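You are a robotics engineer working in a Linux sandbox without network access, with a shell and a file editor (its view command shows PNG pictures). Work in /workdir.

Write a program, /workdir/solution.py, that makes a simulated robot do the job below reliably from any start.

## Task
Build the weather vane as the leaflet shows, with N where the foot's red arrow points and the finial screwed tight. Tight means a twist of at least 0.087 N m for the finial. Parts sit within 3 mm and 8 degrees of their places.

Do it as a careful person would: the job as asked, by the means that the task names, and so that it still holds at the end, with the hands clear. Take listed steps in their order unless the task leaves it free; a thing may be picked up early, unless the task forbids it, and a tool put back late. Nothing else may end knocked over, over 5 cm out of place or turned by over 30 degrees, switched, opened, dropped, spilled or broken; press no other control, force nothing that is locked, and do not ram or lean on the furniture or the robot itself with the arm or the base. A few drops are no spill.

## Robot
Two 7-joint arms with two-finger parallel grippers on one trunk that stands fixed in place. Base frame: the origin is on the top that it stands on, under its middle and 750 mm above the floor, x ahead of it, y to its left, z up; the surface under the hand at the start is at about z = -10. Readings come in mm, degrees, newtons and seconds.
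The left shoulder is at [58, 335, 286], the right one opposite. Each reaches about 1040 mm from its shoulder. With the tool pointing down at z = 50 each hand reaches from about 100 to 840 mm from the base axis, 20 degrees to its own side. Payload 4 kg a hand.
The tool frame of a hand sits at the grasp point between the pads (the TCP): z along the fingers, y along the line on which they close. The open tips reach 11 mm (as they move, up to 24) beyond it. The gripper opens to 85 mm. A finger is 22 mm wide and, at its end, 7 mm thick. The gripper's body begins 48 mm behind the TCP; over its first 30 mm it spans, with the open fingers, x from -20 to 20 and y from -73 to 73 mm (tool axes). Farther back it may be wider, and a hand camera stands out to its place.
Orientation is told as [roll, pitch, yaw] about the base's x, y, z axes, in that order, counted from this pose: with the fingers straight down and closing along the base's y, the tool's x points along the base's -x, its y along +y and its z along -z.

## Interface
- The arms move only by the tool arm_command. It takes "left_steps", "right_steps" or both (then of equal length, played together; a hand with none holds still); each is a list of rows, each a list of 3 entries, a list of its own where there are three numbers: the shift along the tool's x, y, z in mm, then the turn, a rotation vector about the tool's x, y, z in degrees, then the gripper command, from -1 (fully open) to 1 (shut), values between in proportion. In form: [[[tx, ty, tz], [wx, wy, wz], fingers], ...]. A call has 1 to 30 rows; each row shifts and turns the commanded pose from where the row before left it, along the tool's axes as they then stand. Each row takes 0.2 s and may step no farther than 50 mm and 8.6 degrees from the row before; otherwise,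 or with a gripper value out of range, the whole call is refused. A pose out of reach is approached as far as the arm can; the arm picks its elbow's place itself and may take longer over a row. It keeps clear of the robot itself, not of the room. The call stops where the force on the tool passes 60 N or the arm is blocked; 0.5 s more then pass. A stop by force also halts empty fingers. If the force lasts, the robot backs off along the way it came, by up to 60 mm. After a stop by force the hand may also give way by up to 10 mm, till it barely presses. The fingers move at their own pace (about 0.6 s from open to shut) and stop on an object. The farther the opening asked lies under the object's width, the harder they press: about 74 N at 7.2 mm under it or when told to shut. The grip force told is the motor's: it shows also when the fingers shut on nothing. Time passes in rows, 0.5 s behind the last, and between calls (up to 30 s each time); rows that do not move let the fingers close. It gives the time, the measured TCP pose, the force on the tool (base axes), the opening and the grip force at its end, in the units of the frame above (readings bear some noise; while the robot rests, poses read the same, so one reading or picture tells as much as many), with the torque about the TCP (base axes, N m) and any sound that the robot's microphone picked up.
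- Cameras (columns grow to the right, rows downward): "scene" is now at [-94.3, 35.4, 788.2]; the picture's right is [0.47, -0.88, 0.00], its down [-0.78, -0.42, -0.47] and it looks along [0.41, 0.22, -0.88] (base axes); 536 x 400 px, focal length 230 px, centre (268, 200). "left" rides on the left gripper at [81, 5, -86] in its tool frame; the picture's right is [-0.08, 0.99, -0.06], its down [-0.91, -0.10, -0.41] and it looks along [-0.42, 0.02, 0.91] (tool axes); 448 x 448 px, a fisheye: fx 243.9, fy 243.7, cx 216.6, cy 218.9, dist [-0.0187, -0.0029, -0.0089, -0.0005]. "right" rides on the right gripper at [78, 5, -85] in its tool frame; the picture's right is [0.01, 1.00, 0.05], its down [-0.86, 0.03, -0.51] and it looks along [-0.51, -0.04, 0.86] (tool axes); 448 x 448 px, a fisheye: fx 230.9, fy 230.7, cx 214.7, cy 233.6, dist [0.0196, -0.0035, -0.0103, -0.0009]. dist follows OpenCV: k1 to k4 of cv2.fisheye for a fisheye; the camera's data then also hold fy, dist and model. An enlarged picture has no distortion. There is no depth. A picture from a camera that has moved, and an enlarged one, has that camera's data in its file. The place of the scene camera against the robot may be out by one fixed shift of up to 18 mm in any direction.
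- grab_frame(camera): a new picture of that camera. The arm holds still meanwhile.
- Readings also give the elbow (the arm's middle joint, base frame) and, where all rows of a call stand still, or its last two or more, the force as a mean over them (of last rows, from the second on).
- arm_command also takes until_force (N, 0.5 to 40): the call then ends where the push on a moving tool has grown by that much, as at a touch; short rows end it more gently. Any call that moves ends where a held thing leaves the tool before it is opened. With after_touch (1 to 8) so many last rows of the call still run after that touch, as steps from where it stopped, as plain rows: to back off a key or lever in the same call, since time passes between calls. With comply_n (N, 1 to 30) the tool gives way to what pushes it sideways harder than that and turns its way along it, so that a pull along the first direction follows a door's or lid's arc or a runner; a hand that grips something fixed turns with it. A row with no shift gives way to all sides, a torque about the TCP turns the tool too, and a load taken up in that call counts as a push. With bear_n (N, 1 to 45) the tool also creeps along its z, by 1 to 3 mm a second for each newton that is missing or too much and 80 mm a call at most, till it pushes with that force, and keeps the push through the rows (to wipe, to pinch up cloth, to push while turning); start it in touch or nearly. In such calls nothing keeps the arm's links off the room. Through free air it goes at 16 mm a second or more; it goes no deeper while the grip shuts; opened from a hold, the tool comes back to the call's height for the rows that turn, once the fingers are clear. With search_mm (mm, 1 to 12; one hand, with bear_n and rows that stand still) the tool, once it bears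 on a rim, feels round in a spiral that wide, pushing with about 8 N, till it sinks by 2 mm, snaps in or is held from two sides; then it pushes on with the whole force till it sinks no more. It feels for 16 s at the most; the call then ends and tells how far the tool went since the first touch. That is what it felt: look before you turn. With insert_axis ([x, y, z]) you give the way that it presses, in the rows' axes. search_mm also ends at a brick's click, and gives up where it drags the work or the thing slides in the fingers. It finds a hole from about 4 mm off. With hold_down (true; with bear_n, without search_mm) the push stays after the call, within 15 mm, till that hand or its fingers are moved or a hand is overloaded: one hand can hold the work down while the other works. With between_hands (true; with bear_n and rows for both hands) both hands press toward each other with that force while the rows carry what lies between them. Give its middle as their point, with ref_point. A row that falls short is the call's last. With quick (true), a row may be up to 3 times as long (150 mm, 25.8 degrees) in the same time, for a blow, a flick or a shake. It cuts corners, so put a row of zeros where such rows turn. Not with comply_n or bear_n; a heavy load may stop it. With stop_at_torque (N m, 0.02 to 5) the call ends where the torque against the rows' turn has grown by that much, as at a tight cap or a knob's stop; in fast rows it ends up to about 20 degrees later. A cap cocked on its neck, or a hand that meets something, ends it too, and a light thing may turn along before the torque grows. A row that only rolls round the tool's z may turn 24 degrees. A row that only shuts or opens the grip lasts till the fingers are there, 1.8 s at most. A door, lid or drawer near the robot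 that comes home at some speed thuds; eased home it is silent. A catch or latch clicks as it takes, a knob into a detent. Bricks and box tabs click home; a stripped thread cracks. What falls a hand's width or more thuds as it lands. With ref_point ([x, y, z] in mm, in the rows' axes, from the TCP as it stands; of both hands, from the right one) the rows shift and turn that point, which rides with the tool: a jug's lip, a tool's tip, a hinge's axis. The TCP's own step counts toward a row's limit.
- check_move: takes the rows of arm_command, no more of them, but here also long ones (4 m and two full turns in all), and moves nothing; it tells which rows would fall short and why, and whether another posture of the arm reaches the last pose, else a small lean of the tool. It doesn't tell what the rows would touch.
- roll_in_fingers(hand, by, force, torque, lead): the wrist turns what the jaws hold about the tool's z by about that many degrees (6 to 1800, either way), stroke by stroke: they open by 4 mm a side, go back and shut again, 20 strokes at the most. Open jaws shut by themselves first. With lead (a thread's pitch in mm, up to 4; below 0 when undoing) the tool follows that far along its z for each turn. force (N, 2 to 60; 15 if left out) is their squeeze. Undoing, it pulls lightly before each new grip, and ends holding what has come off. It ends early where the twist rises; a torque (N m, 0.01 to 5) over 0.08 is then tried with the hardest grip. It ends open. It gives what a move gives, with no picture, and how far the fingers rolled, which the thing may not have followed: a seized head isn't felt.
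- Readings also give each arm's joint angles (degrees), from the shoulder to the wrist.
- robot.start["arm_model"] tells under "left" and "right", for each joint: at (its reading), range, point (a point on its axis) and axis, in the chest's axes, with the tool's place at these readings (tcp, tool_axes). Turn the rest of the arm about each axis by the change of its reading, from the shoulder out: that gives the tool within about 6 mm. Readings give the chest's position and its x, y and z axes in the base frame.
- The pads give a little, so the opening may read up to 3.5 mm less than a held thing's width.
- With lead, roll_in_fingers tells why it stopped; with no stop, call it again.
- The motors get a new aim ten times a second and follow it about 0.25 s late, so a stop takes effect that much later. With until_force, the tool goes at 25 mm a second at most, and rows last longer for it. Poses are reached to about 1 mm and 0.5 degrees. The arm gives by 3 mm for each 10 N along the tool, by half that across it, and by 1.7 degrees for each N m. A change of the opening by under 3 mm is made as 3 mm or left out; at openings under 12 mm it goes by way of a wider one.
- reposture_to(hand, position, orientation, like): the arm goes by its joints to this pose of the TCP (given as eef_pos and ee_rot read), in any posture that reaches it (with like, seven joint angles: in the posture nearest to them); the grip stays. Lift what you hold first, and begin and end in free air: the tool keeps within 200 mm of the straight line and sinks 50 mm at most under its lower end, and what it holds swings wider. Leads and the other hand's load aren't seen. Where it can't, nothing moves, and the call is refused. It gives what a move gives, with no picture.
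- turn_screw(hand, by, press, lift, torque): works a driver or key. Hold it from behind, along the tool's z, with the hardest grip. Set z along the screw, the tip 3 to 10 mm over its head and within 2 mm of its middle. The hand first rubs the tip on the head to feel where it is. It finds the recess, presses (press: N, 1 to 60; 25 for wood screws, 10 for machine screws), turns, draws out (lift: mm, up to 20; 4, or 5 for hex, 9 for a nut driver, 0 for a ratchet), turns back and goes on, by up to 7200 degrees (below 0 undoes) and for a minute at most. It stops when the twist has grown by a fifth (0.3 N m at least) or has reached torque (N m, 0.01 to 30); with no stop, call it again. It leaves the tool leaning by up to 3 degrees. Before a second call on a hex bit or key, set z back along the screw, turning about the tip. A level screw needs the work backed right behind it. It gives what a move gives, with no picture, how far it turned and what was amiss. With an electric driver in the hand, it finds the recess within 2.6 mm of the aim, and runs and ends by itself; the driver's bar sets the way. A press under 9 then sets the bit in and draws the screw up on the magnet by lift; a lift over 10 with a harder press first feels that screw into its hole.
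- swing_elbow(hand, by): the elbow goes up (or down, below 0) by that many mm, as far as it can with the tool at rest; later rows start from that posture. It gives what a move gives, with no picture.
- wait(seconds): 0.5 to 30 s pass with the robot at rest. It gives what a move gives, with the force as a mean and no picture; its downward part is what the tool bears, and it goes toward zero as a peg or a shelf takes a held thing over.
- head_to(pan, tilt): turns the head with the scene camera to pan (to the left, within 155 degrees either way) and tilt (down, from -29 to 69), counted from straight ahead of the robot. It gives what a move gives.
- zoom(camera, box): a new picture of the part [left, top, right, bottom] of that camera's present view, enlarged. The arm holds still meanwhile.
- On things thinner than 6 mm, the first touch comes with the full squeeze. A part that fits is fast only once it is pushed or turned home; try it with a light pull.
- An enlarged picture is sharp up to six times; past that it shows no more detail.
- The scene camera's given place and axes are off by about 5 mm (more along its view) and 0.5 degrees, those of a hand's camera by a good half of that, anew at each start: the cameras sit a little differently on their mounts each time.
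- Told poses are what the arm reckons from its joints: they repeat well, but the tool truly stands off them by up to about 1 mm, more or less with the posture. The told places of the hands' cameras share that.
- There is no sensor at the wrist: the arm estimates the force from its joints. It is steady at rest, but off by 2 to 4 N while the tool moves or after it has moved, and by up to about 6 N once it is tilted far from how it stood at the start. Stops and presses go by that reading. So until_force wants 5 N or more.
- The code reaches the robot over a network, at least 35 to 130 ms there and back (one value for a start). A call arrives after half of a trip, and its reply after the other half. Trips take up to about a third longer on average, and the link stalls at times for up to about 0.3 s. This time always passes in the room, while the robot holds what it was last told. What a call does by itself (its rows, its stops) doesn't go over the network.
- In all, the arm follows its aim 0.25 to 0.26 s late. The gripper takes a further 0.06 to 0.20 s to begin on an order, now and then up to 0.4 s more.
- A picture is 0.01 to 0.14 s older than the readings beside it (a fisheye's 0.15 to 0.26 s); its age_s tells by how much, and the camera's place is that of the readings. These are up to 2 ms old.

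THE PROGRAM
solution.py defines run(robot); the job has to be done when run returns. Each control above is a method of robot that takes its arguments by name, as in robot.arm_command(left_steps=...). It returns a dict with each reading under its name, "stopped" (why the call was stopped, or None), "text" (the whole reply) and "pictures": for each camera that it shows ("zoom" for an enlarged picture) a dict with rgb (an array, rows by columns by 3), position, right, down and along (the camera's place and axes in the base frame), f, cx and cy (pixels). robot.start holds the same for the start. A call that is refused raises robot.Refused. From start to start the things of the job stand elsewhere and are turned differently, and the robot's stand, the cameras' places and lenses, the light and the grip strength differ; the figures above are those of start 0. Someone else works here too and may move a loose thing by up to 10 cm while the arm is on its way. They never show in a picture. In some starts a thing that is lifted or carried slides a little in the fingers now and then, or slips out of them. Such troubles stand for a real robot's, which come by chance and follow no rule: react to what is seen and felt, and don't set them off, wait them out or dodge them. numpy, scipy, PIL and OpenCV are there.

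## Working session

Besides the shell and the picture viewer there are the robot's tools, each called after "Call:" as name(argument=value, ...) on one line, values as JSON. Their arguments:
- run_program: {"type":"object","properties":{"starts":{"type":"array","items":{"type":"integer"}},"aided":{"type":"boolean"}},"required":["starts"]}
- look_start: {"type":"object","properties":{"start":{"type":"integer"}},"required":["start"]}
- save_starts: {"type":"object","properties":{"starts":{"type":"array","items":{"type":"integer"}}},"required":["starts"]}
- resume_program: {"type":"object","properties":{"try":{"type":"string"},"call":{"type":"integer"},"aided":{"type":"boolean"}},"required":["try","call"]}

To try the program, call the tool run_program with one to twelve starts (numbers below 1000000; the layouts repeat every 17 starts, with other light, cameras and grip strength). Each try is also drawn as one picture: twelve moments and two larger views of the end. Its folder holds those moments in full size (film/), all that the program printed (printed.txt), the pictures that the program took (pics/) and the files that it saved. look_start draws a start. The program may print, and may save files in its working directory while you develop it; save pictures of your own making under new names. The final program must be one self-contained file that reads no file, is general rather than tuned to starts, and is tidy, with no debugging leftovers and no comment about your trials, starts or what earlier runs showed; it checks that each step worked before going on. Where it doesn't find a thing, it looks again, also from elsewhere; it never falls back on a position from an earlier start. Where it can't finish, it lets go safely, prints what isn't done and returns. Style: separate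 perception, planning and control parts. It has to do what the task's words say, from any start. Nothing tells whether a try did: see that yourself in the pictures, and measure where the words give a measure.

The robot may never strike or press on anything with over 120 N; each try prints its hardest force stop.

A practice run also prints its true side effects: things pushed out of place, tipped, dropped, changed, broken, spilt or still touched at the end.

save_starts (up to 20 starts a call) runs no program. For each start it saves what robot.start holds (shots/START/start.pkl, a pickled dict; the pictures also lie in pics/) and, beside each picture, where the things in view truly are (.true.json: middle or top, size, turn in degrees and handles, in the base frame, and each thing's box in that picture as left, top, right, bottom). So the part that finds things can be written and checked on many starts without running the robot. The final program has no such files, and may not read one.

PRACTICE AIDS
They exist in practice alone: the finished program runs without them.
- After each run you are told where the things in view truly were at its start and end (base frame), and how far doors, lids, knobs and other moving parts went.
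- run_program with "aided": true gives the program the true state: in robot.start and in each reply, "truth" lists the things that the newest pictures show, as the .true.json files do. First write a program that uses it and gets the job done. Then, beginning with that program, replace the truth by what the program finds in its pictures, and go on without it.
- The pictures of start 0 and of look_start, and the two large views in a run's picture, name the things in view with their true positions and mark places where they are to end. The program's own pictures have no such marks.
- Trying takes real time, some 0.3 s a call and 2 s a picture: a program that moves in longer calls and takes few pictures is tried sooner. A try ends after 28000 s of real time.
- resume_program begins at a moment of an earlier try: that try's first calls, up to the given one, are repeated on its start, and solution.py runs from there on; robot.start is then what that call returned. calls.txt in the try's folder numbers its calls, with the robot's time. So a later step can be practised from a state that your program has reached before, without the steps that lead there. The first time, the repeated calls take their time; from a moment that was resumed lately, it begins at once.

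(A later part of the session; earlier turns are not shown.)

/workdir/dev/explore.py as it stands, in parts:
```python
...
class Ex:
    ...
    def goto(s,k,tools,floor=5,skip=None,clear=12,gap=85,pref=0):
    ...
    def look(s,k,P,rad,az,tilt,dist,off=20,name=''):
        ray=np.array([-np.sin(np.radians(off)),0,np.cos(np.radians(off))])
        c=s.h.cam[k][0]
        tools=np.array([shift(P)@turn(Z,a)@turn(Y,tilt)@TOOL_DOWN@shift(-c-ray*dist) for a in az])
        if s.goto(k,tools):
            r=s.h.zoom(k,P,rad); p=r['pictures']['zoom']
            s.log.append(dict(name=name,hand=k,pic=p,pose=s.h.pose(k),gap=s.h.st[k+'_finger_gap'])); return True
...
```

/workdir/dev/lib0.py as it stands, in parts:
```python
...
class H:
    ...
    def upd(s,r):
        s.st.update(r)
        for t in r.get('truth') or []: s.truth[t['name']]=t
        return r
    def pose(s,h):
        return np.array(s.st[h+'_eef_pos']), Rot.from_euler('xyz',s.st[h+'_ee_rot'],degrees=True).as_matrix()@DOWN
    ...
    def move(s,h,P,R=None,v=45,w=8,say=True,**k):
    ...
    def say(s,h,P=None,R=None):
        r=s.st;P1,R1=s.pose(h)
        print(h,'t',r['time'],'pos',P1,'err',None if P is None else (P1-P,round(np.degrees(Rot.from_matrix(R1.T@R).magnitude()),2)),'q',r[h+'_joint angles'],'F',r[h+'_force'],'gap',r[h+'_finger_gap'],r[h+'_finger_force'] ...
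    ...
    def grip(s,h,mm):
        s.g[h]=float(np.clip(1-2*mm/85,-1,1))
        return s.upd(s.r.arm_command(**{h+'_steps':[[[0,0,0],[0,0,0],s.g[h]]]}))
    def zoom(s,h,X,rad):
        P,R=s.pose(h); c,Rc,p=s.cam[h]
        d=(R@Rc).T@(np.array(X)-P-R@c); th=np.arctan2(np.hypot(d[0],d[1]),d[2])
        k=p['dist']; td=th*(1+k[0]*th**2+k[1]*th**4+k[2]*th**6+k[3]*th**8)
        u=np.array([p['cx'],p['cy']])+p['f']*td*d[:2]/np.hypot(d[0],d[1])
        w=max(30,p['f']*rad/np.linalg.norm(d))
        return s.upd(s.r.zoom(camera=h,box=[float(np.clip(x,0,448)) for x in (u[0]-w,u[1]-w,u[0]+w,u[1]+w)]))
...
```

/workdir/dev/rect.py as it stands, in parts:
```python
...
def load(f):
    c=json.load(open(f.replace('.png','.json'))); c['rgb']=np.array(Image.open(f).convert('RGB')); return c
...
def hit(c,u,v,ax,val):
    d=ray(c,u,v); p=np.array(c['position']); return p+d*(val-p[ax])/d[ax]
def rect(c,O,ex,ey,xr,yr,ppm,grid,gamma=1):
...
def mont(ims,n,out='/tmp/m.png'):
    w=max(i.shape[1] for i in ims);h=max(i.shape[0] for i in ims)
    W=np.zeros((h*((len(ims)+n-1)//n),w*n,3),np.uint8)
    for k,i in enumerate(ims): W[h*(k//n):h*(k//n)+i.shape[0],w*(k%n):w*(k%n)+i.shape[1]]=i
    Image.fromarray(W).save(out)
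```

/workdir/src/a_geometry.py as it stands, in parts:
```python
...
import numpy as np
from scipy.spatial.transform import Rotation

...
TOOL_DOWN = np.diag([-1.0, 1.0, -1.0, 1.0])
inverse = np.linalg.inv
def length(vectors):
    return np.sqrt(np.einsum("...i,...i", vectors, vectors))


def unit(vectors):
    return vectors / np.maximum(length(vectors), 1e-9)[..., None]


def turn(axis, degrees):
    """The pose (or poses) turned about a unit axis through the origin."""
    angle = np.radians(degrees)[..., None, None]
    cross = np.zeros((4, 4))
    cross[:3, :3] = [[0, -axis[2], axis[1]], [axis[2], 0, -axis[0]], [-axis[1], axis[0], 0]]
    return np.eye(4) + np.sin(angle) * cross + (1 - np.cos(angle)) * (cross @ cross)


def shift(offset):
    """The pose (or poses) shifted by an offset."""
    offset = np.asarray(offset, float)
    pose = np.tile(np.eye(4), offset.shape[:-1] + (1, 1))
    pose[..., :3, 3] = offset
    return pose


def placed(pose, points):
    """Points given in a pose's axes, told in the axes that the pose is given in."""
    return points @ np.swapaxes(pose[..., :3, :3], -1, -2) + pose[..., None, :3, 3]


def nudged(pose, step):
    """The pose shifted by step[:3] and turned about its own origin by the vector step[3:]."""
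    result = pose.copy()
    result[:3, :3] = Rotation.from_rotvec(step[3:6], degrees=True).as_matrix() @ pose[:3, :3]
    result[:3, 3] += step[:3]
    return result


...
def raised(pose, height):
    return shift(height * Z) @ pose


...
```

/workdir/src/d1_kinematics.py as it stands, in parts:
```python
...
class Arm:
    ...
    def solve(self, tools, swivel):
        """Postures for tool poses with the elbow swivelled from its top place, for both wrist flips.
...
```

```bash
cd /workdir && find . -name views.pkl; grep -c refused runs/007_start5/printed.txt; grep refused runs/007_start5/printed.txt; python3 - <<'E'
import sys,pickle,glob; sys.path.insert(0,'dev')
from rect import *
L,T=pickle.load(open(glob.glob('runs/007_start5/**/views.pkl',recursive=True)[0],'rb'))
print([(i,l['name']) for i,l in enumerate(L)])
print({n:t['size'] for n,t in T.items()})
ims=[]
for i,l in enumerate(L):
    im=cv2.resize(l['pic']['rgb'],(176,176),interpolation=cv2.INTER_AREA); cv2.putText(im,str(i),(2,14),0,.5,(255,0,0),1); ims.append(im)
mont(ims,9)
E
```

```text
./runs/007_start5/views.pkl
0
[(0, 'north letter side'), (1, 'north letter obl'), (2, 'north letter top'), (3, 'east letter side'), (4, 'east letter obl'), (5, 'east letter top'), (6, 'south letter side'), (7, 'south letter obl'), (8, 'south letter top'), (9, 'west letter side'), (10, 'west letter obl'), (11, 'west letter top'), (12, 'finial side'), (13, 'finial obl'), (14, 'finial top'), (15, 'fish vane side'), (16, 'fish vane obl'), (17, 'fish vane top'), (18, 'foot'), (19, 'foot'), (20, 'foot'), (21, 'foot'), (22, 'foot'), (23, 'foot'), (24, 'foot'), (25, 'foot'), (26, 'compass cross obl'), (27, 'compass cross top'), (28, 'rain cone side'), (29, 'rain cone obl'), (30, 'rain cone top'), (31, 'copper ball side'), (32,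 'copper ball obl'), (33, 'copper ball top'), (34, 'long sleeve side'), (35, 'long sleeve obl'), (36, 'long sleeve top'), (37, 'short sleeve side'), (38, 'short sleeve obl'), (39, 'short sleeve top'), (40, 'bearing ring side'), (41, 'bearing ring obl'), (42, 'mast'), (43, 'mast'), (44, 'mast'), (45, 'mast'), (46, 'mast')]
{'rain cone': [56.0, 56.0, 21.0], 'short sleeve': [28.0, 28.0, 24.0], 'compass cross': [212.0, 212.0, 28.0], 'copper ball': [39.0, 39.0, 32.0], 'long sleeve': [19.0, 19.0, 43.0], 'bearing ring': [30.0, 30.0, 11.0], 'fish vane': [237.0, 24.0, 49.0], 'north letter': [34.0, 21.0, 60.0], 'east letter': [34.0, 21.0, 60.0], 'south letter': [34.0, 21.0, 60.0], 'west letter': [43.0, 21.0, 60.0], 'finial': [30.0, 30.0, 45.0], 'leaflet': [425.0, 195.0, 268.0]}
```

View /tmp/m.png

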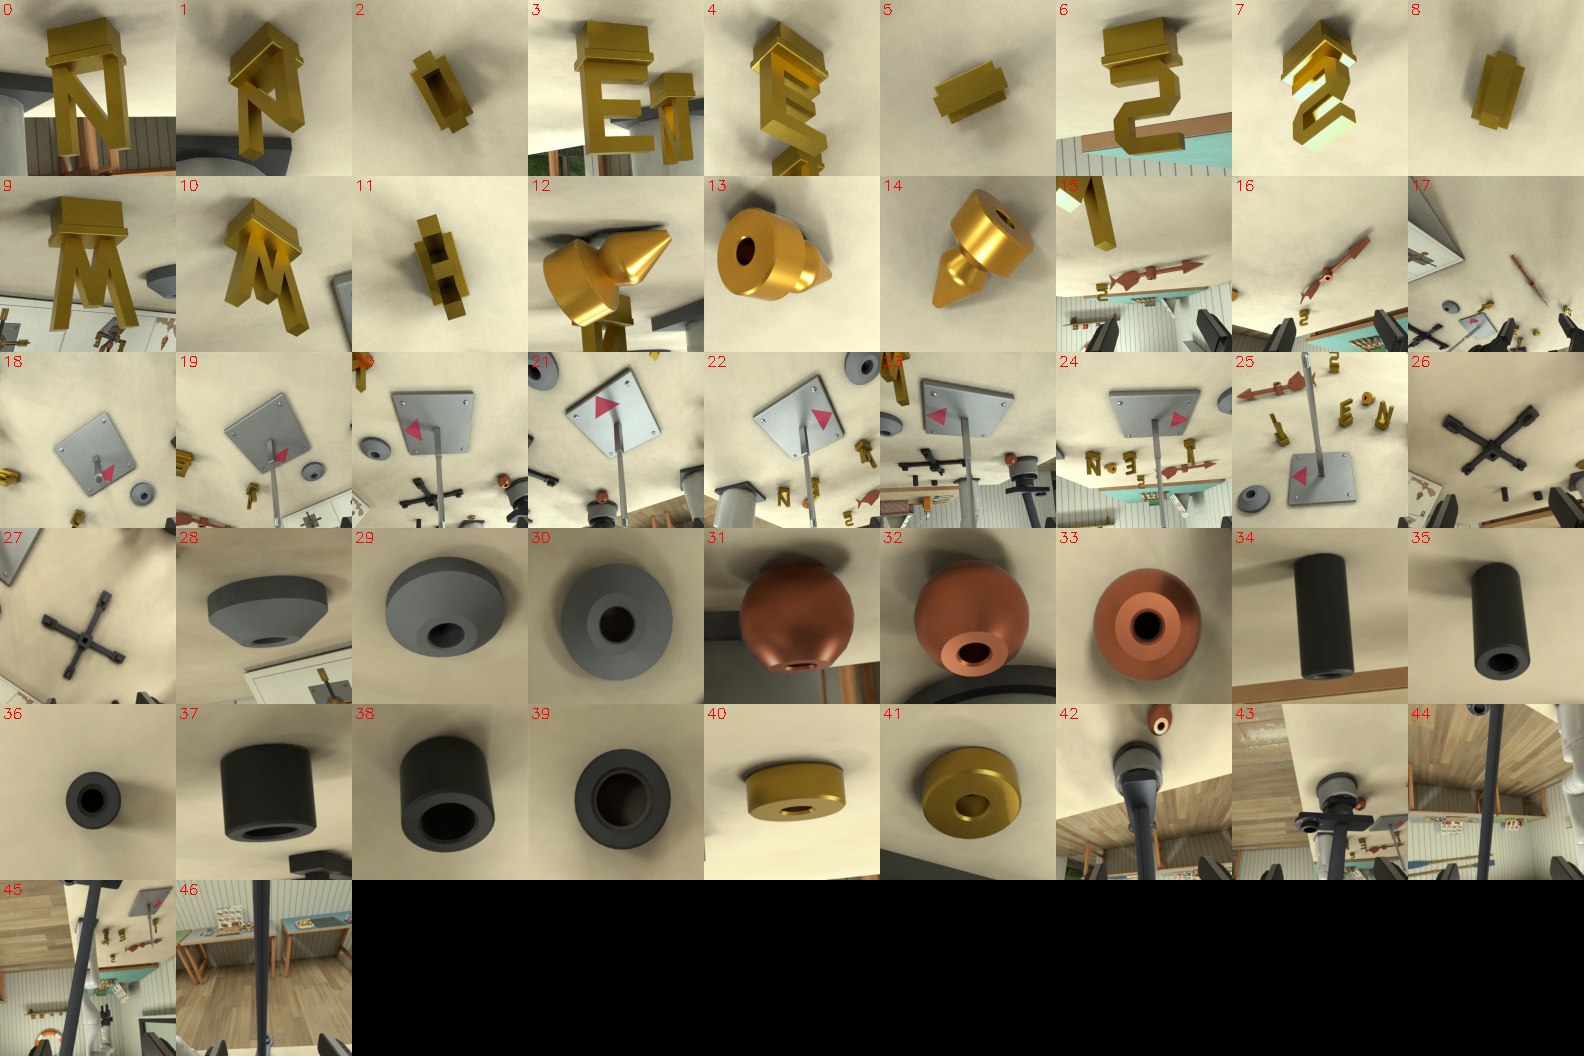

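```bash
cd /workdir && cp runs/007_start5/views.pkl dev/views5.pkl && python3 - <<'E'
import sys,pickle,glob; sys.path.insert(0,'dev')
from rect import *
L,T=pickle.load(open('dev/views5.pkl','rb')); k=1.07
ims=[]
for i,n in((0,'north letter'),(3,'east letter'),(6,'south letter'),(9,'west letter')):
    t=T[n]; a=np.radians(t['yaw']); ex=np.array([np.cos(a),np.sin(a),0]); ey=np.array([-np.sin(a),np.cos(a),0]); O=np.array(t['centre']); O[2]=-10
    sg=np.sign((L[i]['pic']['position']-O)@ey)
    ims.append(rect(L[i]['pic'],O+sg*ey*5*k,ex*k,[0,0,k],(-26,26),(-6,62),8,5,.7))
for i,n in((28,'rain cone'),(31,'copper ball'),(40,'bearing ring')):
    O=np.array(T[n]['centre']); O[2]=-10; d=O-L[i]['pic']['position']; ex=np.array([d[1],-d[0],0]); ex/=np.linalg.norm(ex)
    ims.append(rect(L[i]['pic'],O,ex*k,[0,0,k],(-22,30),(-8,36),8,5,.7))
c=L[14]['pic']
print(hit(c,150,335,2,-8),hit(c,305,100,2,4))
A=hit(c,150,335,2,-8);B=hit(c,305,100,2,4); ex=(A-B)*[1,1,0]; ex/=np.linalg.norm(ex); ax=ex*np.cos(np.radians(19))-[0,0,np.sin(np.radians(19))]
ims.append(rect(c,np.array(T['finial']['centre'])-ax*21*k,ax*k,np.array([-ex[1],ex[0],0])*k,(-5,47),(-22,22),8,5,.8))
mont(ims,4)
im=np.array(Image.open('/tmp/m.png')); Image.fromarray(im[:544+352]).save('/tmp/m.png')
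E
```

```text
[ 209.29076031 -478.4514224    -8.        ] [ 237.3274087  -445.12792213    4.        ]
```

View /tmp/m.png

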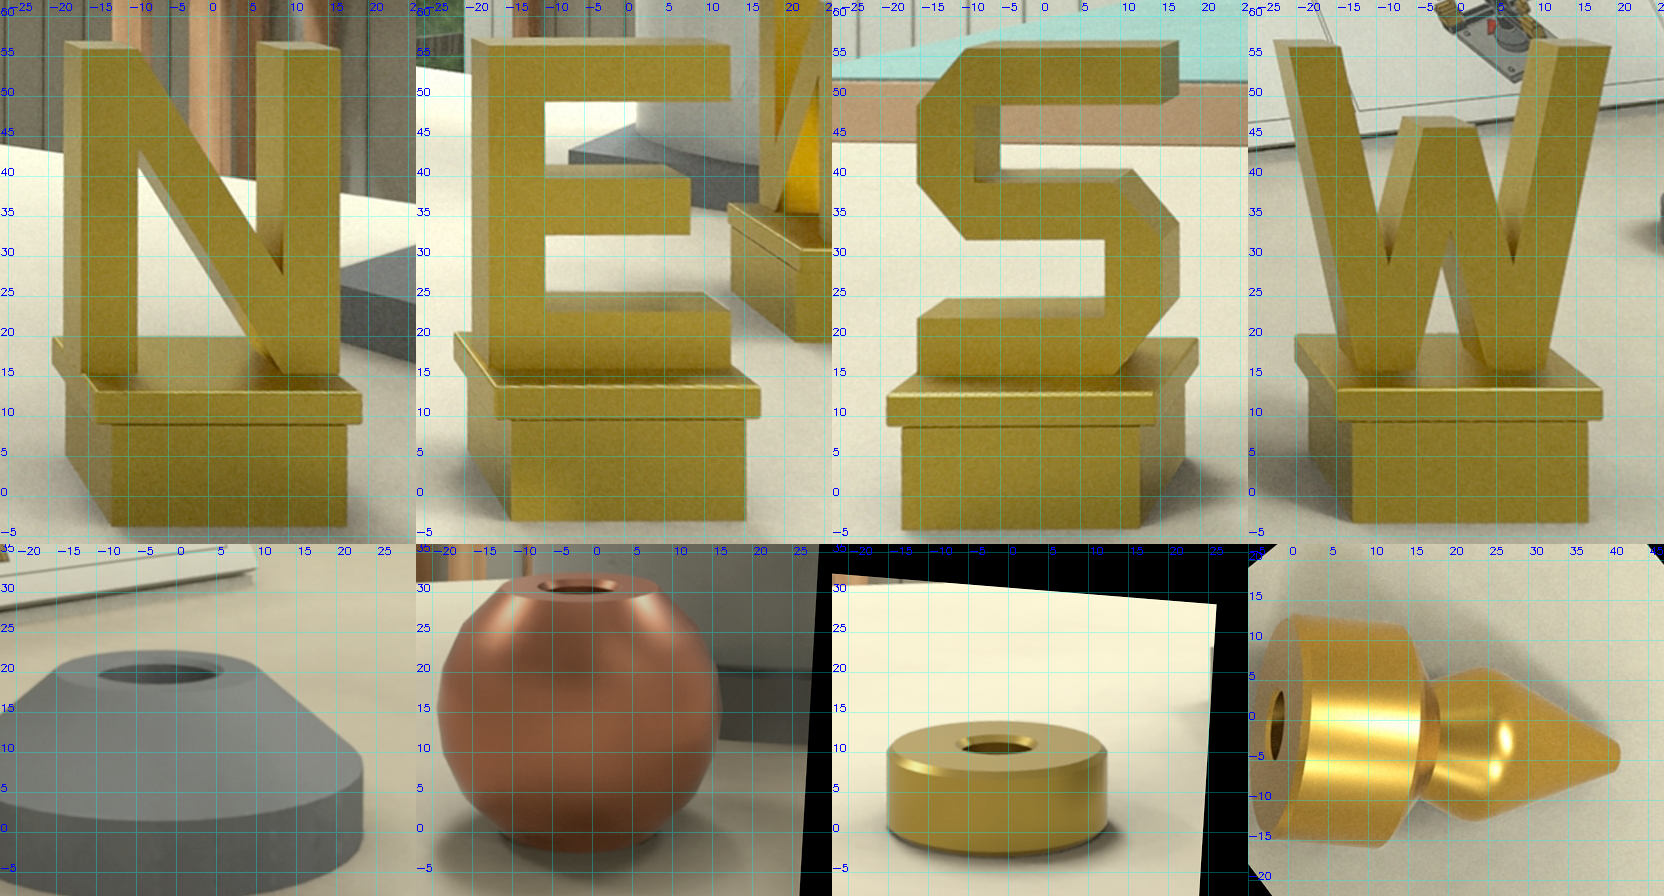

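```bash
cd /workdir && python3 - <<'E'
import sys,pickle,glob; sys.path.insert(0,'dev')
from rect import *
L,T=pickle.load(open('dev/views5.pkl','rb')); k=1.07
def fr(n):
    t=T[n]; a=np.radians(t['yaw']); O=np.array(t['centre']); O[2]=-10
    return O,np.array([np.cos(a),np.sin(a),0]),np.array([-np.sin(a),np.cos(a),0])
O,ex,ey=fr('fish vane')
W=np.zeros((1000,1500,3),np.uint8)
def put(im,x,y): W[y:y+im.shape[0],x:x+im.shape[1]]=im[:1000-y,:1500-x]
put(rect(L[15]['pic'],O,ex*k,[0,0,k],(-120,120),(-8,54),4,10,.7),0,0)
put(rect(L[17]['pic'],O+[0,0,20],ex*k,ey*k,(-120,120),(-20,20),4,10,.7),0,250)
O,ex,ey=fr('compass cross')
put(rect(L[27]['pic'],O+[0,0,16],ex*k,ey*k,(-120,120),(-25,25),4,10,.45),0,412)
put(cv2.resize((255*(L[26]['pic']['rgb'][130:330,100:360][::-1,::-1]/255)**.45).astype(np.uint8),None,fx=1.9,fy=1.9,interpolation=cv2.INTER_CUBIC),0,615)
c=L[18]['pic']; P=[hit(c,*(np.array(u)*448/176),2,-2) for u in((105,60),(137,111),(85,144),(53,92))]; print(P,np.mean(P,0))
O=np.mean(P,0); ex=P[0]-P[1]; ex/=np.linalg.norm(ex); ey=np.array([-ex[1],ex[0],0])
put(rect(c,O,ex*k,ey*k,(-70,70),(-70,70),2.7,10),500,615)
O[2]=-10; d=O-L[23]['pic']['position']; e=np.array([d[1],-d[0],0]); e/=np.linalg.norm(e)
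put(rect(L[23]['pic'],O,e*k,[0,0,k],(-15,15),(-15,175),5,5),965,0)
d=O-L[25]['pic']['position']; e=np.array([d[1],-d[0],0]); e/=np.linalg.norm(e)
put(rect(L[25]['pic'],O,e*k,[0,0,k],(-15,15),(110,180),5,5),1120,0)
put(rect(L[43]['pic'],[0,0,0],[1,0,0],[0,0,1],(-200,60),(-20,240),1.4,20),1120,360)
put(rect(L[45]['pic'],[0,0,0],[1,0,0],[0,0,1],(-200,60),(240,600),.8,40),1280,0)
put(rect(L[42]['pic'],[-20,0,0],[0,1,0],[0,0,1],(-100,100),(-20,170),1.4,20),1120,730)
Image.fromarray(W).save('/tmp/m.png')
E
```

```text
[array([ 225.17153735, -122.06630456,   -2.        ]), array([342.31755591, -87.37674308,  -2.        ]), array([ 374.80673745, -222.64548435,   -2.        ]), array([ 247.82863031, -242.51585398,   -2.        ])] [ 297.53111526 -168.65109649   -2.        ]
```

View /tmp/m.png

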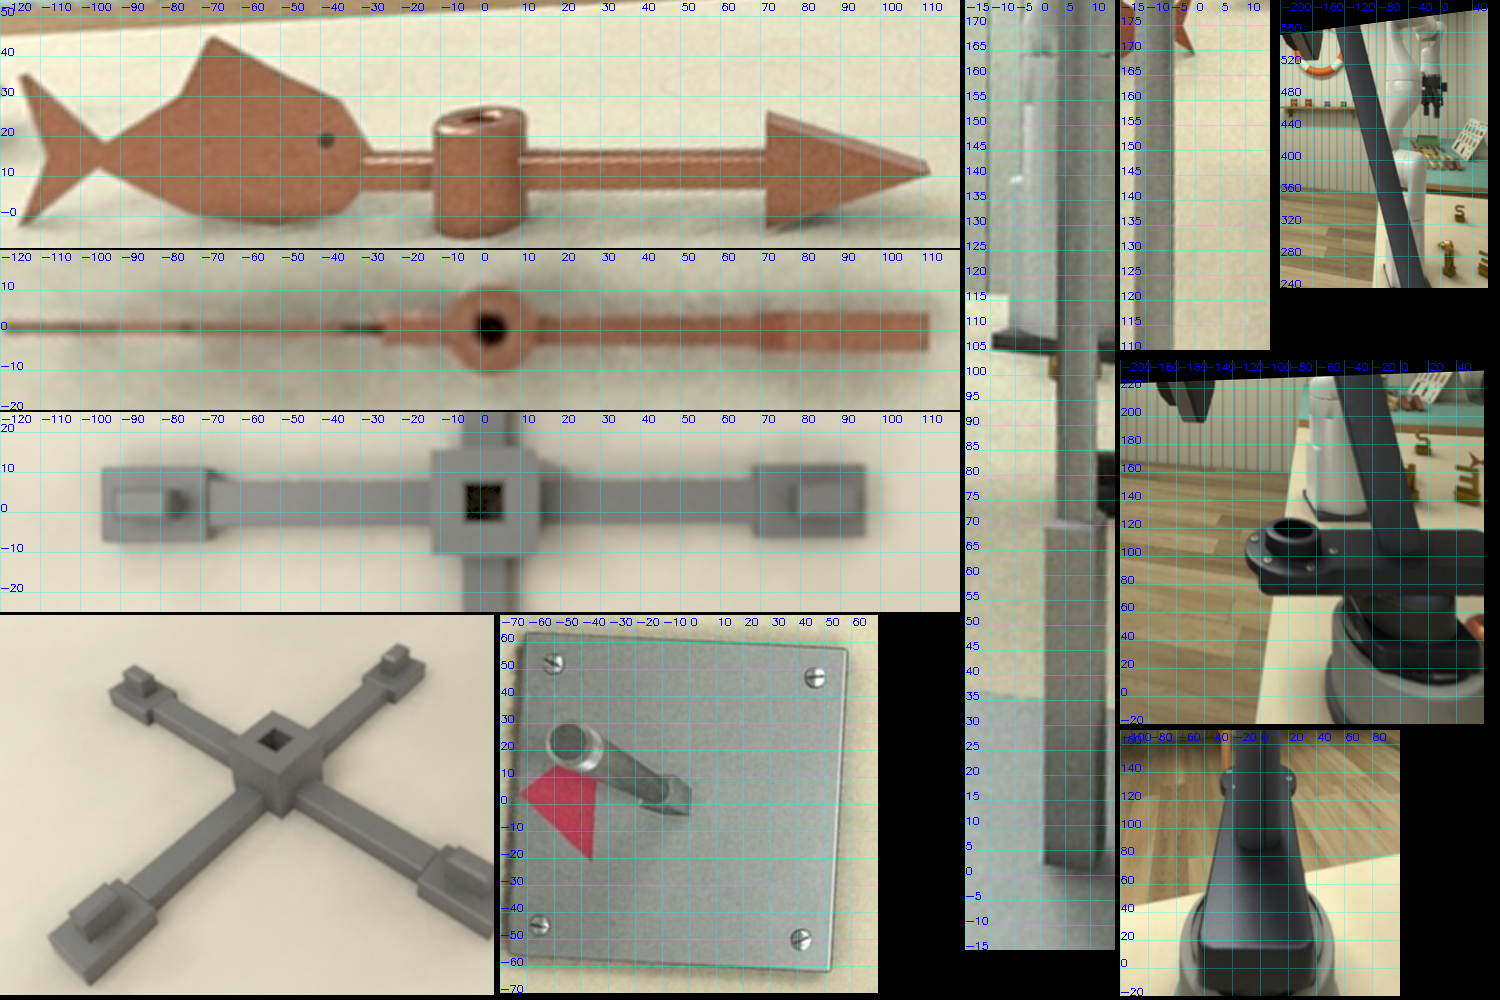

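```bash
cd /workdir && cat > src/b_shapes.py <<'E'
# =============================================================================
# Shapes
# =============================================================================

class Shape:
    """A body made of convex pieces, with closed lines (rims of holes, paint) marked on it."""

    def __init__(self, pieces, marks=()):
        self.pieces, self.marks = [np.asarray(p, float) for p in pieces], list(marks)
        self.corners = np.concatenate(self.pieces)
        self.middle = (self.corners.min(0) + self.corners.max(0)) / 2
        self.radius = length(self.corners - self.middle).max()
        planes, ends, sides, owners = [], [], [], []
        for index, piece in enumerate(self.pieces):
            hull = ConvexHull(piece)
            planes.append(np.unique(hull.equations.round(5), axis=0))
            for face, corner in np.ndindex(len(hull.simplices), 3):
                other = hull.neighbors[face, corner]
                normals = hull.equations[[face, other], :3]
                if face < other and normals[0] @ normals[1] < 0.9999:
                    ends.append(piece[np.delete(hull.simplices[face], corner)])
                    sides.append(normals)
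                    owners.append(index)
        for line, normal in self.marks:
            ends += list(zip(line, np.roll(line, 1, 0)))
            sides += [(normal, normal)] * len(line)
            owners += [-1] * len(line)
        self.planes, self.first_planes = np.concatenate(planes), np.cumsum([0] + [len(p) for p in planes[:-1]])
        self.ends, self.sides, self.owners = np.array(ends), np.array(sides), np.array(owners)
        self.sharp = ((self.sides[:, 0] * self.sides[:, 1]).sum(1) < 0.82) | (self.owners < 0)

    def scaled(self, scale):
        return Shape([p * scale for p in self.pieces], [(line * scale, normal) for line, normal in self.marks])

    def hides(self, points, eye):
        """Which of the points lie behind or within the body, seen from the eye."""
        at_point = points @ self.planes[:, :3].T + self.planes[:, 3] + 0.02
        at_eye = self.planes[:, :3] @ eye + self.planes[:, 3] + 0.02
        crossing = at_point / (at_point - at_eye + 1e-12)
        enter = np.where(at_point > 0, np.where(at_eye > 0, 2, crossing), 0)
        leave = np.where((at_point <= 0) & (at_eye > 0), crossing, 1)
        return (np.maximum.reduceat(enter, self.first_planes, 1)
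                < np.minimum.reduceat(leave, self.first_planes, 1)).any(1)

    def edges(self, eye, spacing):
        """Points along the edges that show from the eye, their directions, and which are outline."""
        facing = (self.sides * (eye - self.ends[:, :1])).sum(2) > 0
        outline = facing[:, 0] != facing[:, 1]
        shown = np.flatnonzero(outline | (self.sharp & facing.all(1)))
        spans = self.ends[shown, 1] - self.ends[shown, 0]
        run = np.append(0, np.cumsum(length(np.cross(spans, unit(eye - self.middle)))))
        where = np.interp(np.arange(spacing / 2, run[-1], spacing), run, range(len(run)))
        edge, share = where.astype(int), where[:, None] % 1
        points, owners = self.ends[shown[edge], 0] + share * spans[edge], self.owners[shown[edge]]
        within = np.maximum.reduceat(points @ self.planes[:, :3].T + self.planes[:, 3], self.first_planes, 1) < 0.01
        keep = ((within.sum(1) < 2) | (owners < 0)) & ~self.hides(points, eye)
        return points[keep], unit(spans[edge])[keep], outline[shown[edge]][keep]


def block(xs, ys, zs):
    return np.array(list(itertools.product(xs, ys, zs)), float)


def slab(outline, thickness):
    """A convex outline in x and z, made thick along y."""
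    return np.array([(x, y, z) for x, z in outline for y in (-thickness / 2, thickness / 2)], float)


def circle(radius, z, count=32):
    angles = (np.arange(count) + 0.5) * 2 * np.pi / count
    return np.column_stack([radius * np.cos(angles), radius * np.sin(angles), np.full(count, z)])


def lathe(*profile):
    return np.concatenate([circle(radius, z) for radius, z in profile])


def bore(radius, height, count=32):
    return [(circle(radius, height, count), Z), (circle(radius, 0, count), -Z)]


def tube(radius, height, bevel):
    return lathe((radius - bevel, 0), (radius, bevel), (radius, height - bevel), (radius - bevel, height))


def letter(*strokes):
    return Shape([block((-14, 14), (-8, 8), (0, 12)), block((-16, 16), (-10, 10), (12, 16))]
                 + [slab(stroke, 10) for stroke in strokes])


def bar(left, right, low, high):
    return list(itertools.product((left, right), (low, high)))


def fourfold(*pieces):
    return [placed(turn(Z, angle), piece) for angle in (0, 90, 180, 270) for piece in pieces]


PLATE, SQUARE_TOP, SPINDLE_TOP = 6.0, 70.0, 190.0
TENON_RADIUS, TENON_FOOT, TENON_TOP = 85.0, 16.0, 26.0
ARROW = np.array([(-18, 30, PLATE), (18, 30, PLATE), (0, 56, PLATE)])

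# The kit at its nominal size; the size of the kit at hand is measured on its foot.
SHAPES = {
    "foot": Shape([block((-60, 60), (-60, 60), (0, PLATE)), block((-4.5, 4.5), (-4.5, 4.5), (PLATE, SQUARE_TOP)),
                   lathe((4, SQUARE_TOP), (4, SPINDLE_TOP - 1.5), (2.8, SPINDLE_TOP))], [(ARROW, Z)]),
    "arrow": Shape([np.concatenate([ARROW, ARROW - 0.1 * Z])]),
    "rain cone": Shape([lathe((26, 0), (26, 8), (13, 20))], bore(7.5, 20)),
    "short sleeve": Shape([tube(13, 22, 0.8)], bore(7.5, 22)),
    "compass cross": Shape([block((-13, 13), (-13, 13), (0, 22))] + fourfold(
        block((13, 71), (-6, 6), (6, 16)), block((71, 99), (-10, 10), (6, TENON_FOOT)),
        block((78, 92), (-3.5, 3.5), (TENON_FOOT, TENON_TOP))), bore(7, 22, 4)),
    "N": letter(bar(-16, -9, 16, 56), bar(9, 16, 16, 56), [(-9, 44), (-9, 56), (9, 28), (9, 16)]),
    "E": letter(bar(-15, -8, 16, 56), bar(-8, 15, 16, 23), bar(-8, 10, 32.5, 39.5), bar(-8, 15, 49, 56)),
    "S": letter(*[[(s * x, 36 + s * z) for x, z in stroke] for s in (1, -1) for stroke in (
        [(-15, 13), (-9, 20), (15, 20), (15, 13)], bar(-15, -8, 3.5, 13))],
        [(-15, 39.5), (9, 39.5), (15, 32.5), (-9, 32.5)]),
    "W": letter(*[[(s * x, z) for x, z in stroke] for s in (1, -1) for stroke in (
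        [(4.9, 16), (11, 16), (20, 56), (13.5, 56)], [(0, 33), (4, 16), (4.9, 16), (7.7, 29), (3.3, 46), (0, 46)])]),
    "copper ball": Shape([lathe(*[(np.sqrt(18 ** 2 - z ** 2), z + 15) for z in np.linspace(-15, 15, 9)])], bore(5, 30)),
    "long sleeve": Shape([tube(9, 40, 0.8)], bore(5, 40)),
    "bearing ring": Shape([tube(14, 10, 0.8)], bore(5, 10)),
    "fish vane": Shape([tube(11, 26, 0.8), block((-30, 70), (-4, 4), (8, 16)), slab([(70, 0), (70, 26), (110, 13)], 10),
                        slab([(-94, 13), (-72, 3), (-50, 0), (-34, 3), (-27, 14), (-35, 29), (-74, 30), (-94, 19)], 2),
                        slab([(-74, 30), (-66, 46), (-35, 29)], 2),
                        slab([(-94, 19), (-112, 36), (-106, 16), (-94, 16)], 2),
                        slab([(-94, 13), (-112, 0), (-106, 16), (-94, 16)], 2)], bore(5, 26)),
    "finial": Shape([lathe((13, 0), (14, 1), (14, 15), (13, 16), (7, 19)),
                     lathe((7, 19), (9.7, 24), (9.2, 28), (1, 42))], [(circle(4.3, 0), -Z)]),
}


def tip_reach(gap):
    """How far the fingertips stand beyond the TCP at this opening."""
    return np.sqrt(57.15 ** 2 - (gap / 2 - 4.9) ** 2) - 32.5


@lru_cache(maxsize=None)
def hand_shape(gap):
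    """The hand, a little larger than life: what it may hide from a camera."""
    tip, side = tip_reach(gap), gap / 2
    half = [np.concatenate([block((-12, 12), (side - 0.8, side + 8.5), (tip + 1,)),
                            block((-13, 13), (side - 0.8, side + 17), (tip - 16, tip - 40))]),
            np.concatenate([block((-21, 21), (side - 1, side + 33), (tip - 36, tip - 52)),
                            block((-21, 21), (2, 58 + side * 0.4), (-75, -100))])]
    return Shape(half + [piece * [1, -1, 1] for piece in half] + [
        block((-19, 19), (-40, 40), (-46, -105)), lathe((45, -100), (48, -350)),
        block((-59, -33), (-19, 19), (-82, -122)), block((30, 88), (-48, 48), (-138, -190))])


E
sed -i 's/^from scipy.spatial.transform/from scipy.spatial import ConvexHull\nfrom scipy.spatial.transform/' src/a_geometry.py
cat > src/c1_fit.py <<'E'
# =============================================================================
# Perception
# =============================================================================

class Picture:
    """A picture with its camera; `correction` is the camera's true pose in its told one."""

    def __init__(self, data, correction=np.eye(4)):
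        self.rgb = np.asarray(data["rgb"], np.float32)
        self.size = np.array(self.rgb.shape[1::-1])
        self.told = shift(data["position"])
        self.told[:3, :3] = Rotation.from_matrix(
            np.column_stack([data["right"], data["down"], data["along"]])).as_matrix()
        self.pose = self.told @ correction
        self.focal = np.array([data["f"], data.get("fy", data["f"])])
        self.centre = np.array([data["cx"], data["cy"]]) - 0.5
        self.distortion = np.append(1, data["dist"])[::-1] if data.get("model") == "fisheye" else None
        self.blurred = {}

    def project(self, points, pose=np.eye(4)):
        local = placed(inverse(self.pose) @ pose, points)
        if self.distortion is None:
            return local[..., :2] / np.maximum(local[..., 2:], 1) * self.focal + self.centre
        angle = np.arctan2(length(local[..., :2]), local[..., 2])[..., None]
        bent = angle * np.polyval(self.distortion, np.minimum(angle, 1.2) ** 2)
        return unit(local[..., :2]) * bent * self.focal + self.centre

    def shows(self, pixels, border=0):
        return ((pixels > border) & (pixels < self.size - 1 - border)).all(-1)

    def sample(self, pixels, blur):
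        blur = round(blur, 1)
        if blur not in self.blurred:
            self.blurred[blur] = cv2.GaussianBlur(self.rgb, (0, 0), blur)
        return cv2.remap(self.blurred[blur], pixels.astype(np.float32), None, cv2.INTER_CUBIC,
                         borderMode=cv2.BORDER_REPLICATE)

    def grain(self, point):
        """The size of a pixel at that point."""
        return max((point - self.pose[:3, 3]) @ self.pose[:3, 2], 20) / self.focal[0]


Match = namedtuple("Match", "points pixels normals offsets strength outline grain")
# One body in one picture. `pose_of` gives its pose from the unknowns; `covers` are (shape, pose) before it.
Sight = namedtuple("Sight", "picture shape pose_of covers", defaults=[()])


def match_edges(picture, shape, pose, covers, search):
    """Finds the picture's edge next to each point on the body's edges, within `search` mm."""
    eye = picture.pose[None, :3, 3]
    grain = picture.grain(placed(pose, shape.middle[None])[0])
    points, directions, outline = shape.edges(placed(inverse(pose), eye)[0], max(4 * grain, 0.8))
    pixels = picture.project(points, pose)
    keep = picture.shows(pixels, 4)
    for cover, cover_pose in covers:
        to_cover = inverse(cover_pose)
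        keep[keep] = ~cover.hides(placed(to_cover @ pose, points[keep]), placed(to_cover, eye)[0])
    points, pixels, outline = points[keep], pixels[keep], outline[keep]
    if not len(points):
        return Match(points, pixels, pixels, np.zeros(0), np.zeros(0), outline, grain)
    along = unit(picture.project(points + 0.1 * directions[keep], pose) - pixels)
    normals = along[:, ::-1] * [1, -1]
    stride = max(search / grain, 4) / 10
    steps = np.arange(-12, 13)
    across = pixels[:, None] + (steps * stride)[:, None] * normals[:, None]
    colours = sum(picture.sample(across + side * along[:, None], max(0.7, 0.6 * stride)) for side in (-2, 0, 2)) / 3
    slope = length(colours[:, 2:] - colours[:, :-2]) / min(2 * stride, 2.5)
    before, at, after = slope[:, :-2], slope[:, 1:-1], slope[:, 2:]
    contrast = np.maximum(at - 0.8, 0) / (colours[:, 2:-2].mean(2) + 40)
    strength = np.where((at >= before) & (at > after), contrast / (contrast + 0.05), 0)
    best = np.arange(len(points)), np.argmax(strength * np.exp(-(steps[2:-2] / 11) ** 2), 1)
    peak = np.clip((after - before)[best] / (2 * (2 * at - after - before)[best] + 1e-6), -1, 1)
    return Match(points, pixels, normals, (best[1] - 10 + peak) * stride, strength[best], outline, grain)


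def support(matches, tolerance=0.4):
    """The share of the bodies' edges that the pictures show in place; outlines count most."""
    found = sum(((np.abs(m.offsets) < max(1.2, tolerance / m.grain)) * np.minimum(1, m.strength / 0.35))
                @ np.where(m.outline, 1, 0.3) for m in matches)
    return found / (sum(np.where(m.outline, 1, 0.3).sum() for m in matches) + 5)


def fit(sights, spread, searches=(3, 2, 1.2, 0.8), start=None):
    """The unknowns that lay the bodies' edges on those in the pictures, and the last matches.

    `spread` tells how far from zero each unknown is likely to be.
    """
    spread = np.asarray(spread, float)
    values = np.zeros(len(spread)) if start is None else np.array(start, float)
    free = np.flatnonzero(spread)
    for search in searches:
        misses, rates, weights, widths = [], [], [], []
        for picture, shape, pose_of, covers in sights:
            match = match_edges(picture, shape, pose_of(values), covers, search)
            moved = picture.project(match.points, np.array([pose_of(values + 0.01 * e) for e in np.eye(len(spread))[free]]))
            rates.append(((moved - match.pixels) * match.normals).sum(2).T * match.grain / 0.01)
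            misses.append(match.offsets * match.grain)
            weights.append(match.strength * np.where(match.outline, 1, 0.5) / (0.5 + 2 * match.grain) ** 2)
            widths.append(np.full(len(match.points), max(search / 3, match.grain)))
        misses, rates, weights, widths = map(np.concatenate, (misses, rates, weights, widths))
        step = np.zeros(len(free))
        for leniency in (4, 2, 1, 1, 1):
            trust = weights / (1 + ((misses - rates @ step) / (leniency * widths)) ** 2) ** 2
            step = np.linalg.solve(rates.T * trust @ rates + np.diag(spread[free] ** -2),
                                   rates.T * trust @ misses - values[free] / spread[free] ** 2)
        values[free] += step
    return values, [match_edges(s.picture, s.shape, s.pose_of(values), s.covers, searches[-1]) for s in sights]


E
cat > dev/viz.py <<'E'
import cv2, numpy as np
from rect import mont
def overlay(pic,matches,sc=1,gamma=.7,text=None,crop=None):
    im=(255*(pic.rgb/255)**gamma).astype(np.uint8); o=np.zeros(2)
    if crop:
        P=np.concatenate([m.pixels for m in matches]); c=(P.min(0)+P.max(0))/2; w=np.ptp(P,axis=0).max()*.55+4; o=c-w; sc=crop/(2*w)
        im=cv2.warpAffine(im,np.array([[sc,0,-o[0]*sc],[0,sc,-o[1]*sc]]),(crop,crop),flags=cv2.INTER_CUBIC)
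    else: im=cv2.warpAffine(im,np.array([[sc,0,0],[0,sc,0.]]),(int(im.shape[1]*sc),int(im.shape[0]*sc)),flags=cv2.INTER_CUBIC)
    for m in matches:
        for p,d,s in zip(m.pixels,m.offsets,m.strength):
            ok=abs(d)<max(1.2,.4/m.grain) and s>.2
            cv2.circle(im,tuple(np.round((p-o)*sc*16).astype(int)),9,(0,255,0) if ok else (255,0,255),-1,cv2.LINE_AA,4)
    if text: cv2.putText(im,text,(2,12),0,.4,(0,0,255),1)
    return im
E
cat > dev/common.py <<'E'
import sys,glob,pickle,time
sys.path.insert(0,'/workdir/dev')
for _f in sorted(glob.glob('/workdir/src/*.py')): exec(compile(open(_f).read(),_f,'exec'),globals())
from viz import *
np.set_printoptions(precision=2, suppress=True, linewidth=170)
E
cat > /tmp/t1.py <<'E'
import sys; sys.path.insert(0,'/workdir/dev')
from common import *
L,T=pickle.load(open('dev/views5.pkl','rb')); k=1.07
ims=[]
for i in (1,4,7,10,13,15,16,20,23,25,26,27,29,32,35,38,39,41):
    l=L[i]; n=' '.join(l['name'].split()[:-1]) or 'foot'; nm=n[0].upper() if 'letter' in n else n
    sh=SHAPES[nm].scaled(k); pic=Picture(l['pic'])
    if n=='foot': c=[shift([297,-172,-10])@turn(Z,a) for a in(-77,-81,-73)]
    elif n=='finial': c=[shift(T[n]['centre'])@turn(Z,-130)@turn(Y,109)@shift(-sh.middle)]
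    else: c=[shift(T[n]['centre'])@turn(Z,T[n]['yaw'])@shift(-sh.middle)]
    t0=time.time()
    R=[fit([Sight(pic,sh,lambda v:nudged(P,v))],[4,4,4,.3,.3,3],(8,6,4,3,2,1.2,.8)) for P in c]
    v,m=max(R,key=lambda r:support(r[1]))
    print(i,nm,v,len(m[0].points),round(support(m),2),round(time.time()-t0,2))
    ims.append(overlay(pic,m,crop=300,text=str(i)))
mont(ims,6)
E
python3 /tmp/t1.py
```

```text
1 N [-0.22 -0.26 -1.06 -0.05 -0.1   1.97] 517 0.69 0.04
4 E [-5.87  1.33 -5.41  0.03  0.02  1.55] 536 0.57 0.03
7 S [-2.43 -1.29 -2.75 -0.06 -0.02 -0.86] 538 0.57 0.03
10 W [ 0.97 -2.77  2.18 -0.08  0.16 -0.15] 591 0.64 0.03
13 finial [ 4.9   0.15  1.87  0.04 -0.02 -4.68] 345 0.71 0.03
15 fish vane [-1.32  2.85 -0.39 -0.03  0.02 -0.47] 253 0.89 0.02
16 fish vane [-0.58  3.52  0.17 -0.02  0.05 -0.42] 232 0.91 0.01
20 foot [ 2.   -3.79  4.59  0.11  0.13  0.42] 382 0.56 0.05
23 foot [ 3.04 -3.26  1.79  0.14  0.14  0.55] 386 0.53 0.05
25 foot [ 2.75 -3.74 -0.85  0.04  0.12  0.56] 404 0.52 0.05
26 compass cross [-1.    4.14 -7.31  0.01  0.    0.32] 462 0.86 0.02
27 compass cross [-0.34  2.75 -7.52 -0.01 -0.01  0.3 ] 331 0.89 0.02
29 rain cone [ 3.51  0.33  0.15 -0.08 -0.05  0.35] 418 0.82 0.02
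32 copper ball [-2.44 -0.48 -1.04  0.    0.01 -0.18] 248 0.96 0.02
35 long sleeve [-2.87  1.57 -1.76  0.01  0.02 -0.03] 253 0.94 0.02
38 short sleeve [-1.54 -2.44 -1.13 -0.   -0.   -0.29] 300 0.87 0.02
39 short sleeve [ 2.01  1.29 -2.3  -0.    0.   -0.07] 274 0.92 0.02
41 bearing ring [-2.4   1.32 -1.31 -0.01 -0.   -0.08] 279 0.95 0.02
```

View /tmp/m.png

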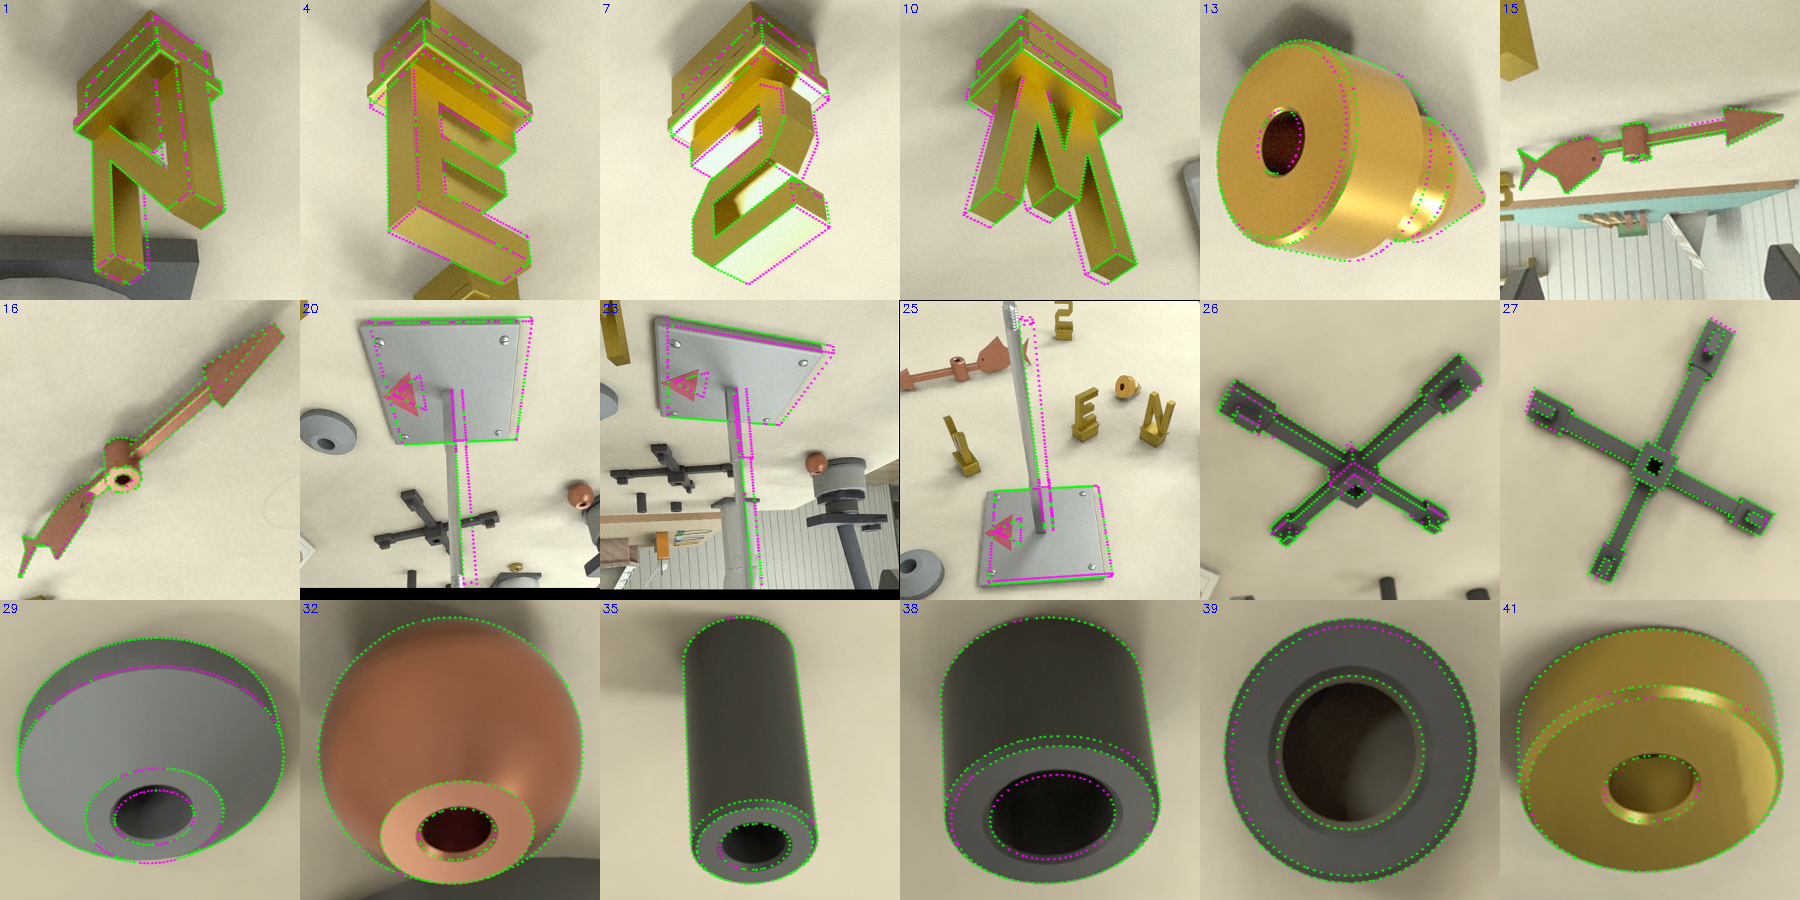

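```bash
cd /workdir && cat dev/lib0.py src/a_geometry.py src/d1_kinematics.py dev/explore.py > solution.py; cat >> solution.py <<'E'
def szoom(robot,s,X,rad):
    d=np.array([s['right'],s['down'],s['along']])@(np.array(X)-s['position'])
    u=np.array([s['cx'],s['cy']])+s['f']*d[:2]/d[2]; w=s['f']*rad/d[2]
    return robot.zoom(camera='scene',box=[max(0,u[0]-w*1.34),max(0,u[1]-w),min(536,u[0]+w*1.34),min(400,u[1]+w)])['pictures']['zoom']
def run(robot):
    e=Ex(robot,[299,-172,-10]); h=e.h; T=dict(h.truth)
    ring=lambda p,t=0,az=range(0,360,30):np.array([shift(p)@turn(Z,a)@turn(Y,t)@TOOL_DOWN for a in az])
    def rec(name,k,P,rad): e.log.append(dict(name=name,hand=k,pic=h.zoom(k,P,rad)['pictures']['zoom'],pose=h.pose(k),gap=h.st[k+'_finger_gap'],poses={x:h.pose(x) for x in('left','right')}))
    e.goto('left',ring([250,620,400])); e.goto('right',ring([250,-620,400]))
    robot.head_to(pan=0,tilt=45); s=robot.grab_frame(camera='scene')['pictures']['scene']
    L=T['leaflet']; F=shift(L['centre'])@turn(Z,L['yaw'])
    for x,z,r in((0,0,220),(160,65,45),(-160,0,45),(-35,-85,45),(120,-85,45),(160,0,45),(-70,0,45)):
        e.log.append(dict(name='leaf',pic=szoom(robot,s,placed(F,np.array([[x,z*.7,z]]))[0],r)))
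    for k in('left','right'):
        for g in(20,50,85):
            h.grip(k,g); robot.wait(seconds=.5); P,R=h.pose(k); rec('fingers',k,P,g/2+22)
    for az,tilt in((0,-20),(90,-30),(180,-30),(270,-30),(45,-55),(135,-55),(90,50),(0,0)):
        if e.look('right',e.foot+130*Z,150,[az,az+15,az-15],tilt,250,off=15,name='foot'):
            rec('tip','right',e.foot+200*Z,25); rec('shoulder','right',e.foot+75*Z,25); rec('plate','right',e.foot,90)
    for g,t in((85,0),(54,0),(29,0),(15,0),(54,55),(29,55),(29,30),(29,-40)):
        h.grip('right',g)
        if e.goto('right',ring([130,-640,40],t,range(0,360,15)),gap=g,floor=0):
            P,R=h.pose('right'); h.move('right',P-60*Z,R,v=2,until_force=5,say=False); print('touch',g,t,h.st['right_eef_pos'],h.st['right_force'],h.st['stopped'])
            h.upd(robot.wait(seconds=.5)); print(h.st['right_eef_pos'],h.st['right_force']); h.move('right',P+30*Z,R)
    h.grip('right',85); e.goto('right',ring([250,-620,400]))
    t=T['compass cross']; C=shift(t['centre'])@turn(Z,t['yaw'])
    for p in([0,0,0],[0,85,0],[-85,0,0]):
        for az,tilt in(((0,180),-50),((90,270),-50),((45,135,225,315),-25)):
            e.look('left',placed(C,np.array([p],float))[0],32,[t['yaw']+a+b for a in az for b in(0,12,-12)],tilt,200,name='cross')
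    def show(n,G,wide,gap):
        h.grip('right',wide)
        if e.goto('right',np.array([raised(G@turn(Z,a),80) for a in(0,180)]),gap=wide):
            P,R=h.pose('right'); h.move('right',G[:3,3],R,v=15); h.grip('right',0); h.say('right'); h.move('right',P+60*Z,R,v=20); h.say('right')
            rec('held '+n,'right',h.pose('right')[0]-25*Z,60)
            back=shift(h.pose('right')[0]); back[:3,:3]=R
            e.goto('left',ring([330,190,400],70,[90]))
            e.goto('right',np.concatenate([ring([330,-20,400],95,[-90]),ring([330,-20,400],-95,[90])]),floor=90); h.say('right')
            P2,R2=h.pose('right'); rec('under '+n,'left',P2+R2[:,2]*35,45 if 'letter' in n else 60)
            rec('fingers side','left',P2,40)
            e.goto('right',back[None],floor=90); h.move('right',G[:3,3]+Z,R,v=10); h.grip('right',wide); h.move('right',P+60*Z,R)
    e.goto('left',ring([250,520,400]))
    t=T['south letter']; show('south letter',shift(t['centre'])@turn(Z,t['yaw'])@shift(30*Z)@TOOL_DOWN,40,10)
    e.goto('left',ring([250,520,400]))
    show('compass cross',C@shift([30,0,15])@TOOL_DOWN,40,12)
    pickle.dump((e.log,T),open('views.pkl','wb'))
E
```

```text
(no output)
```

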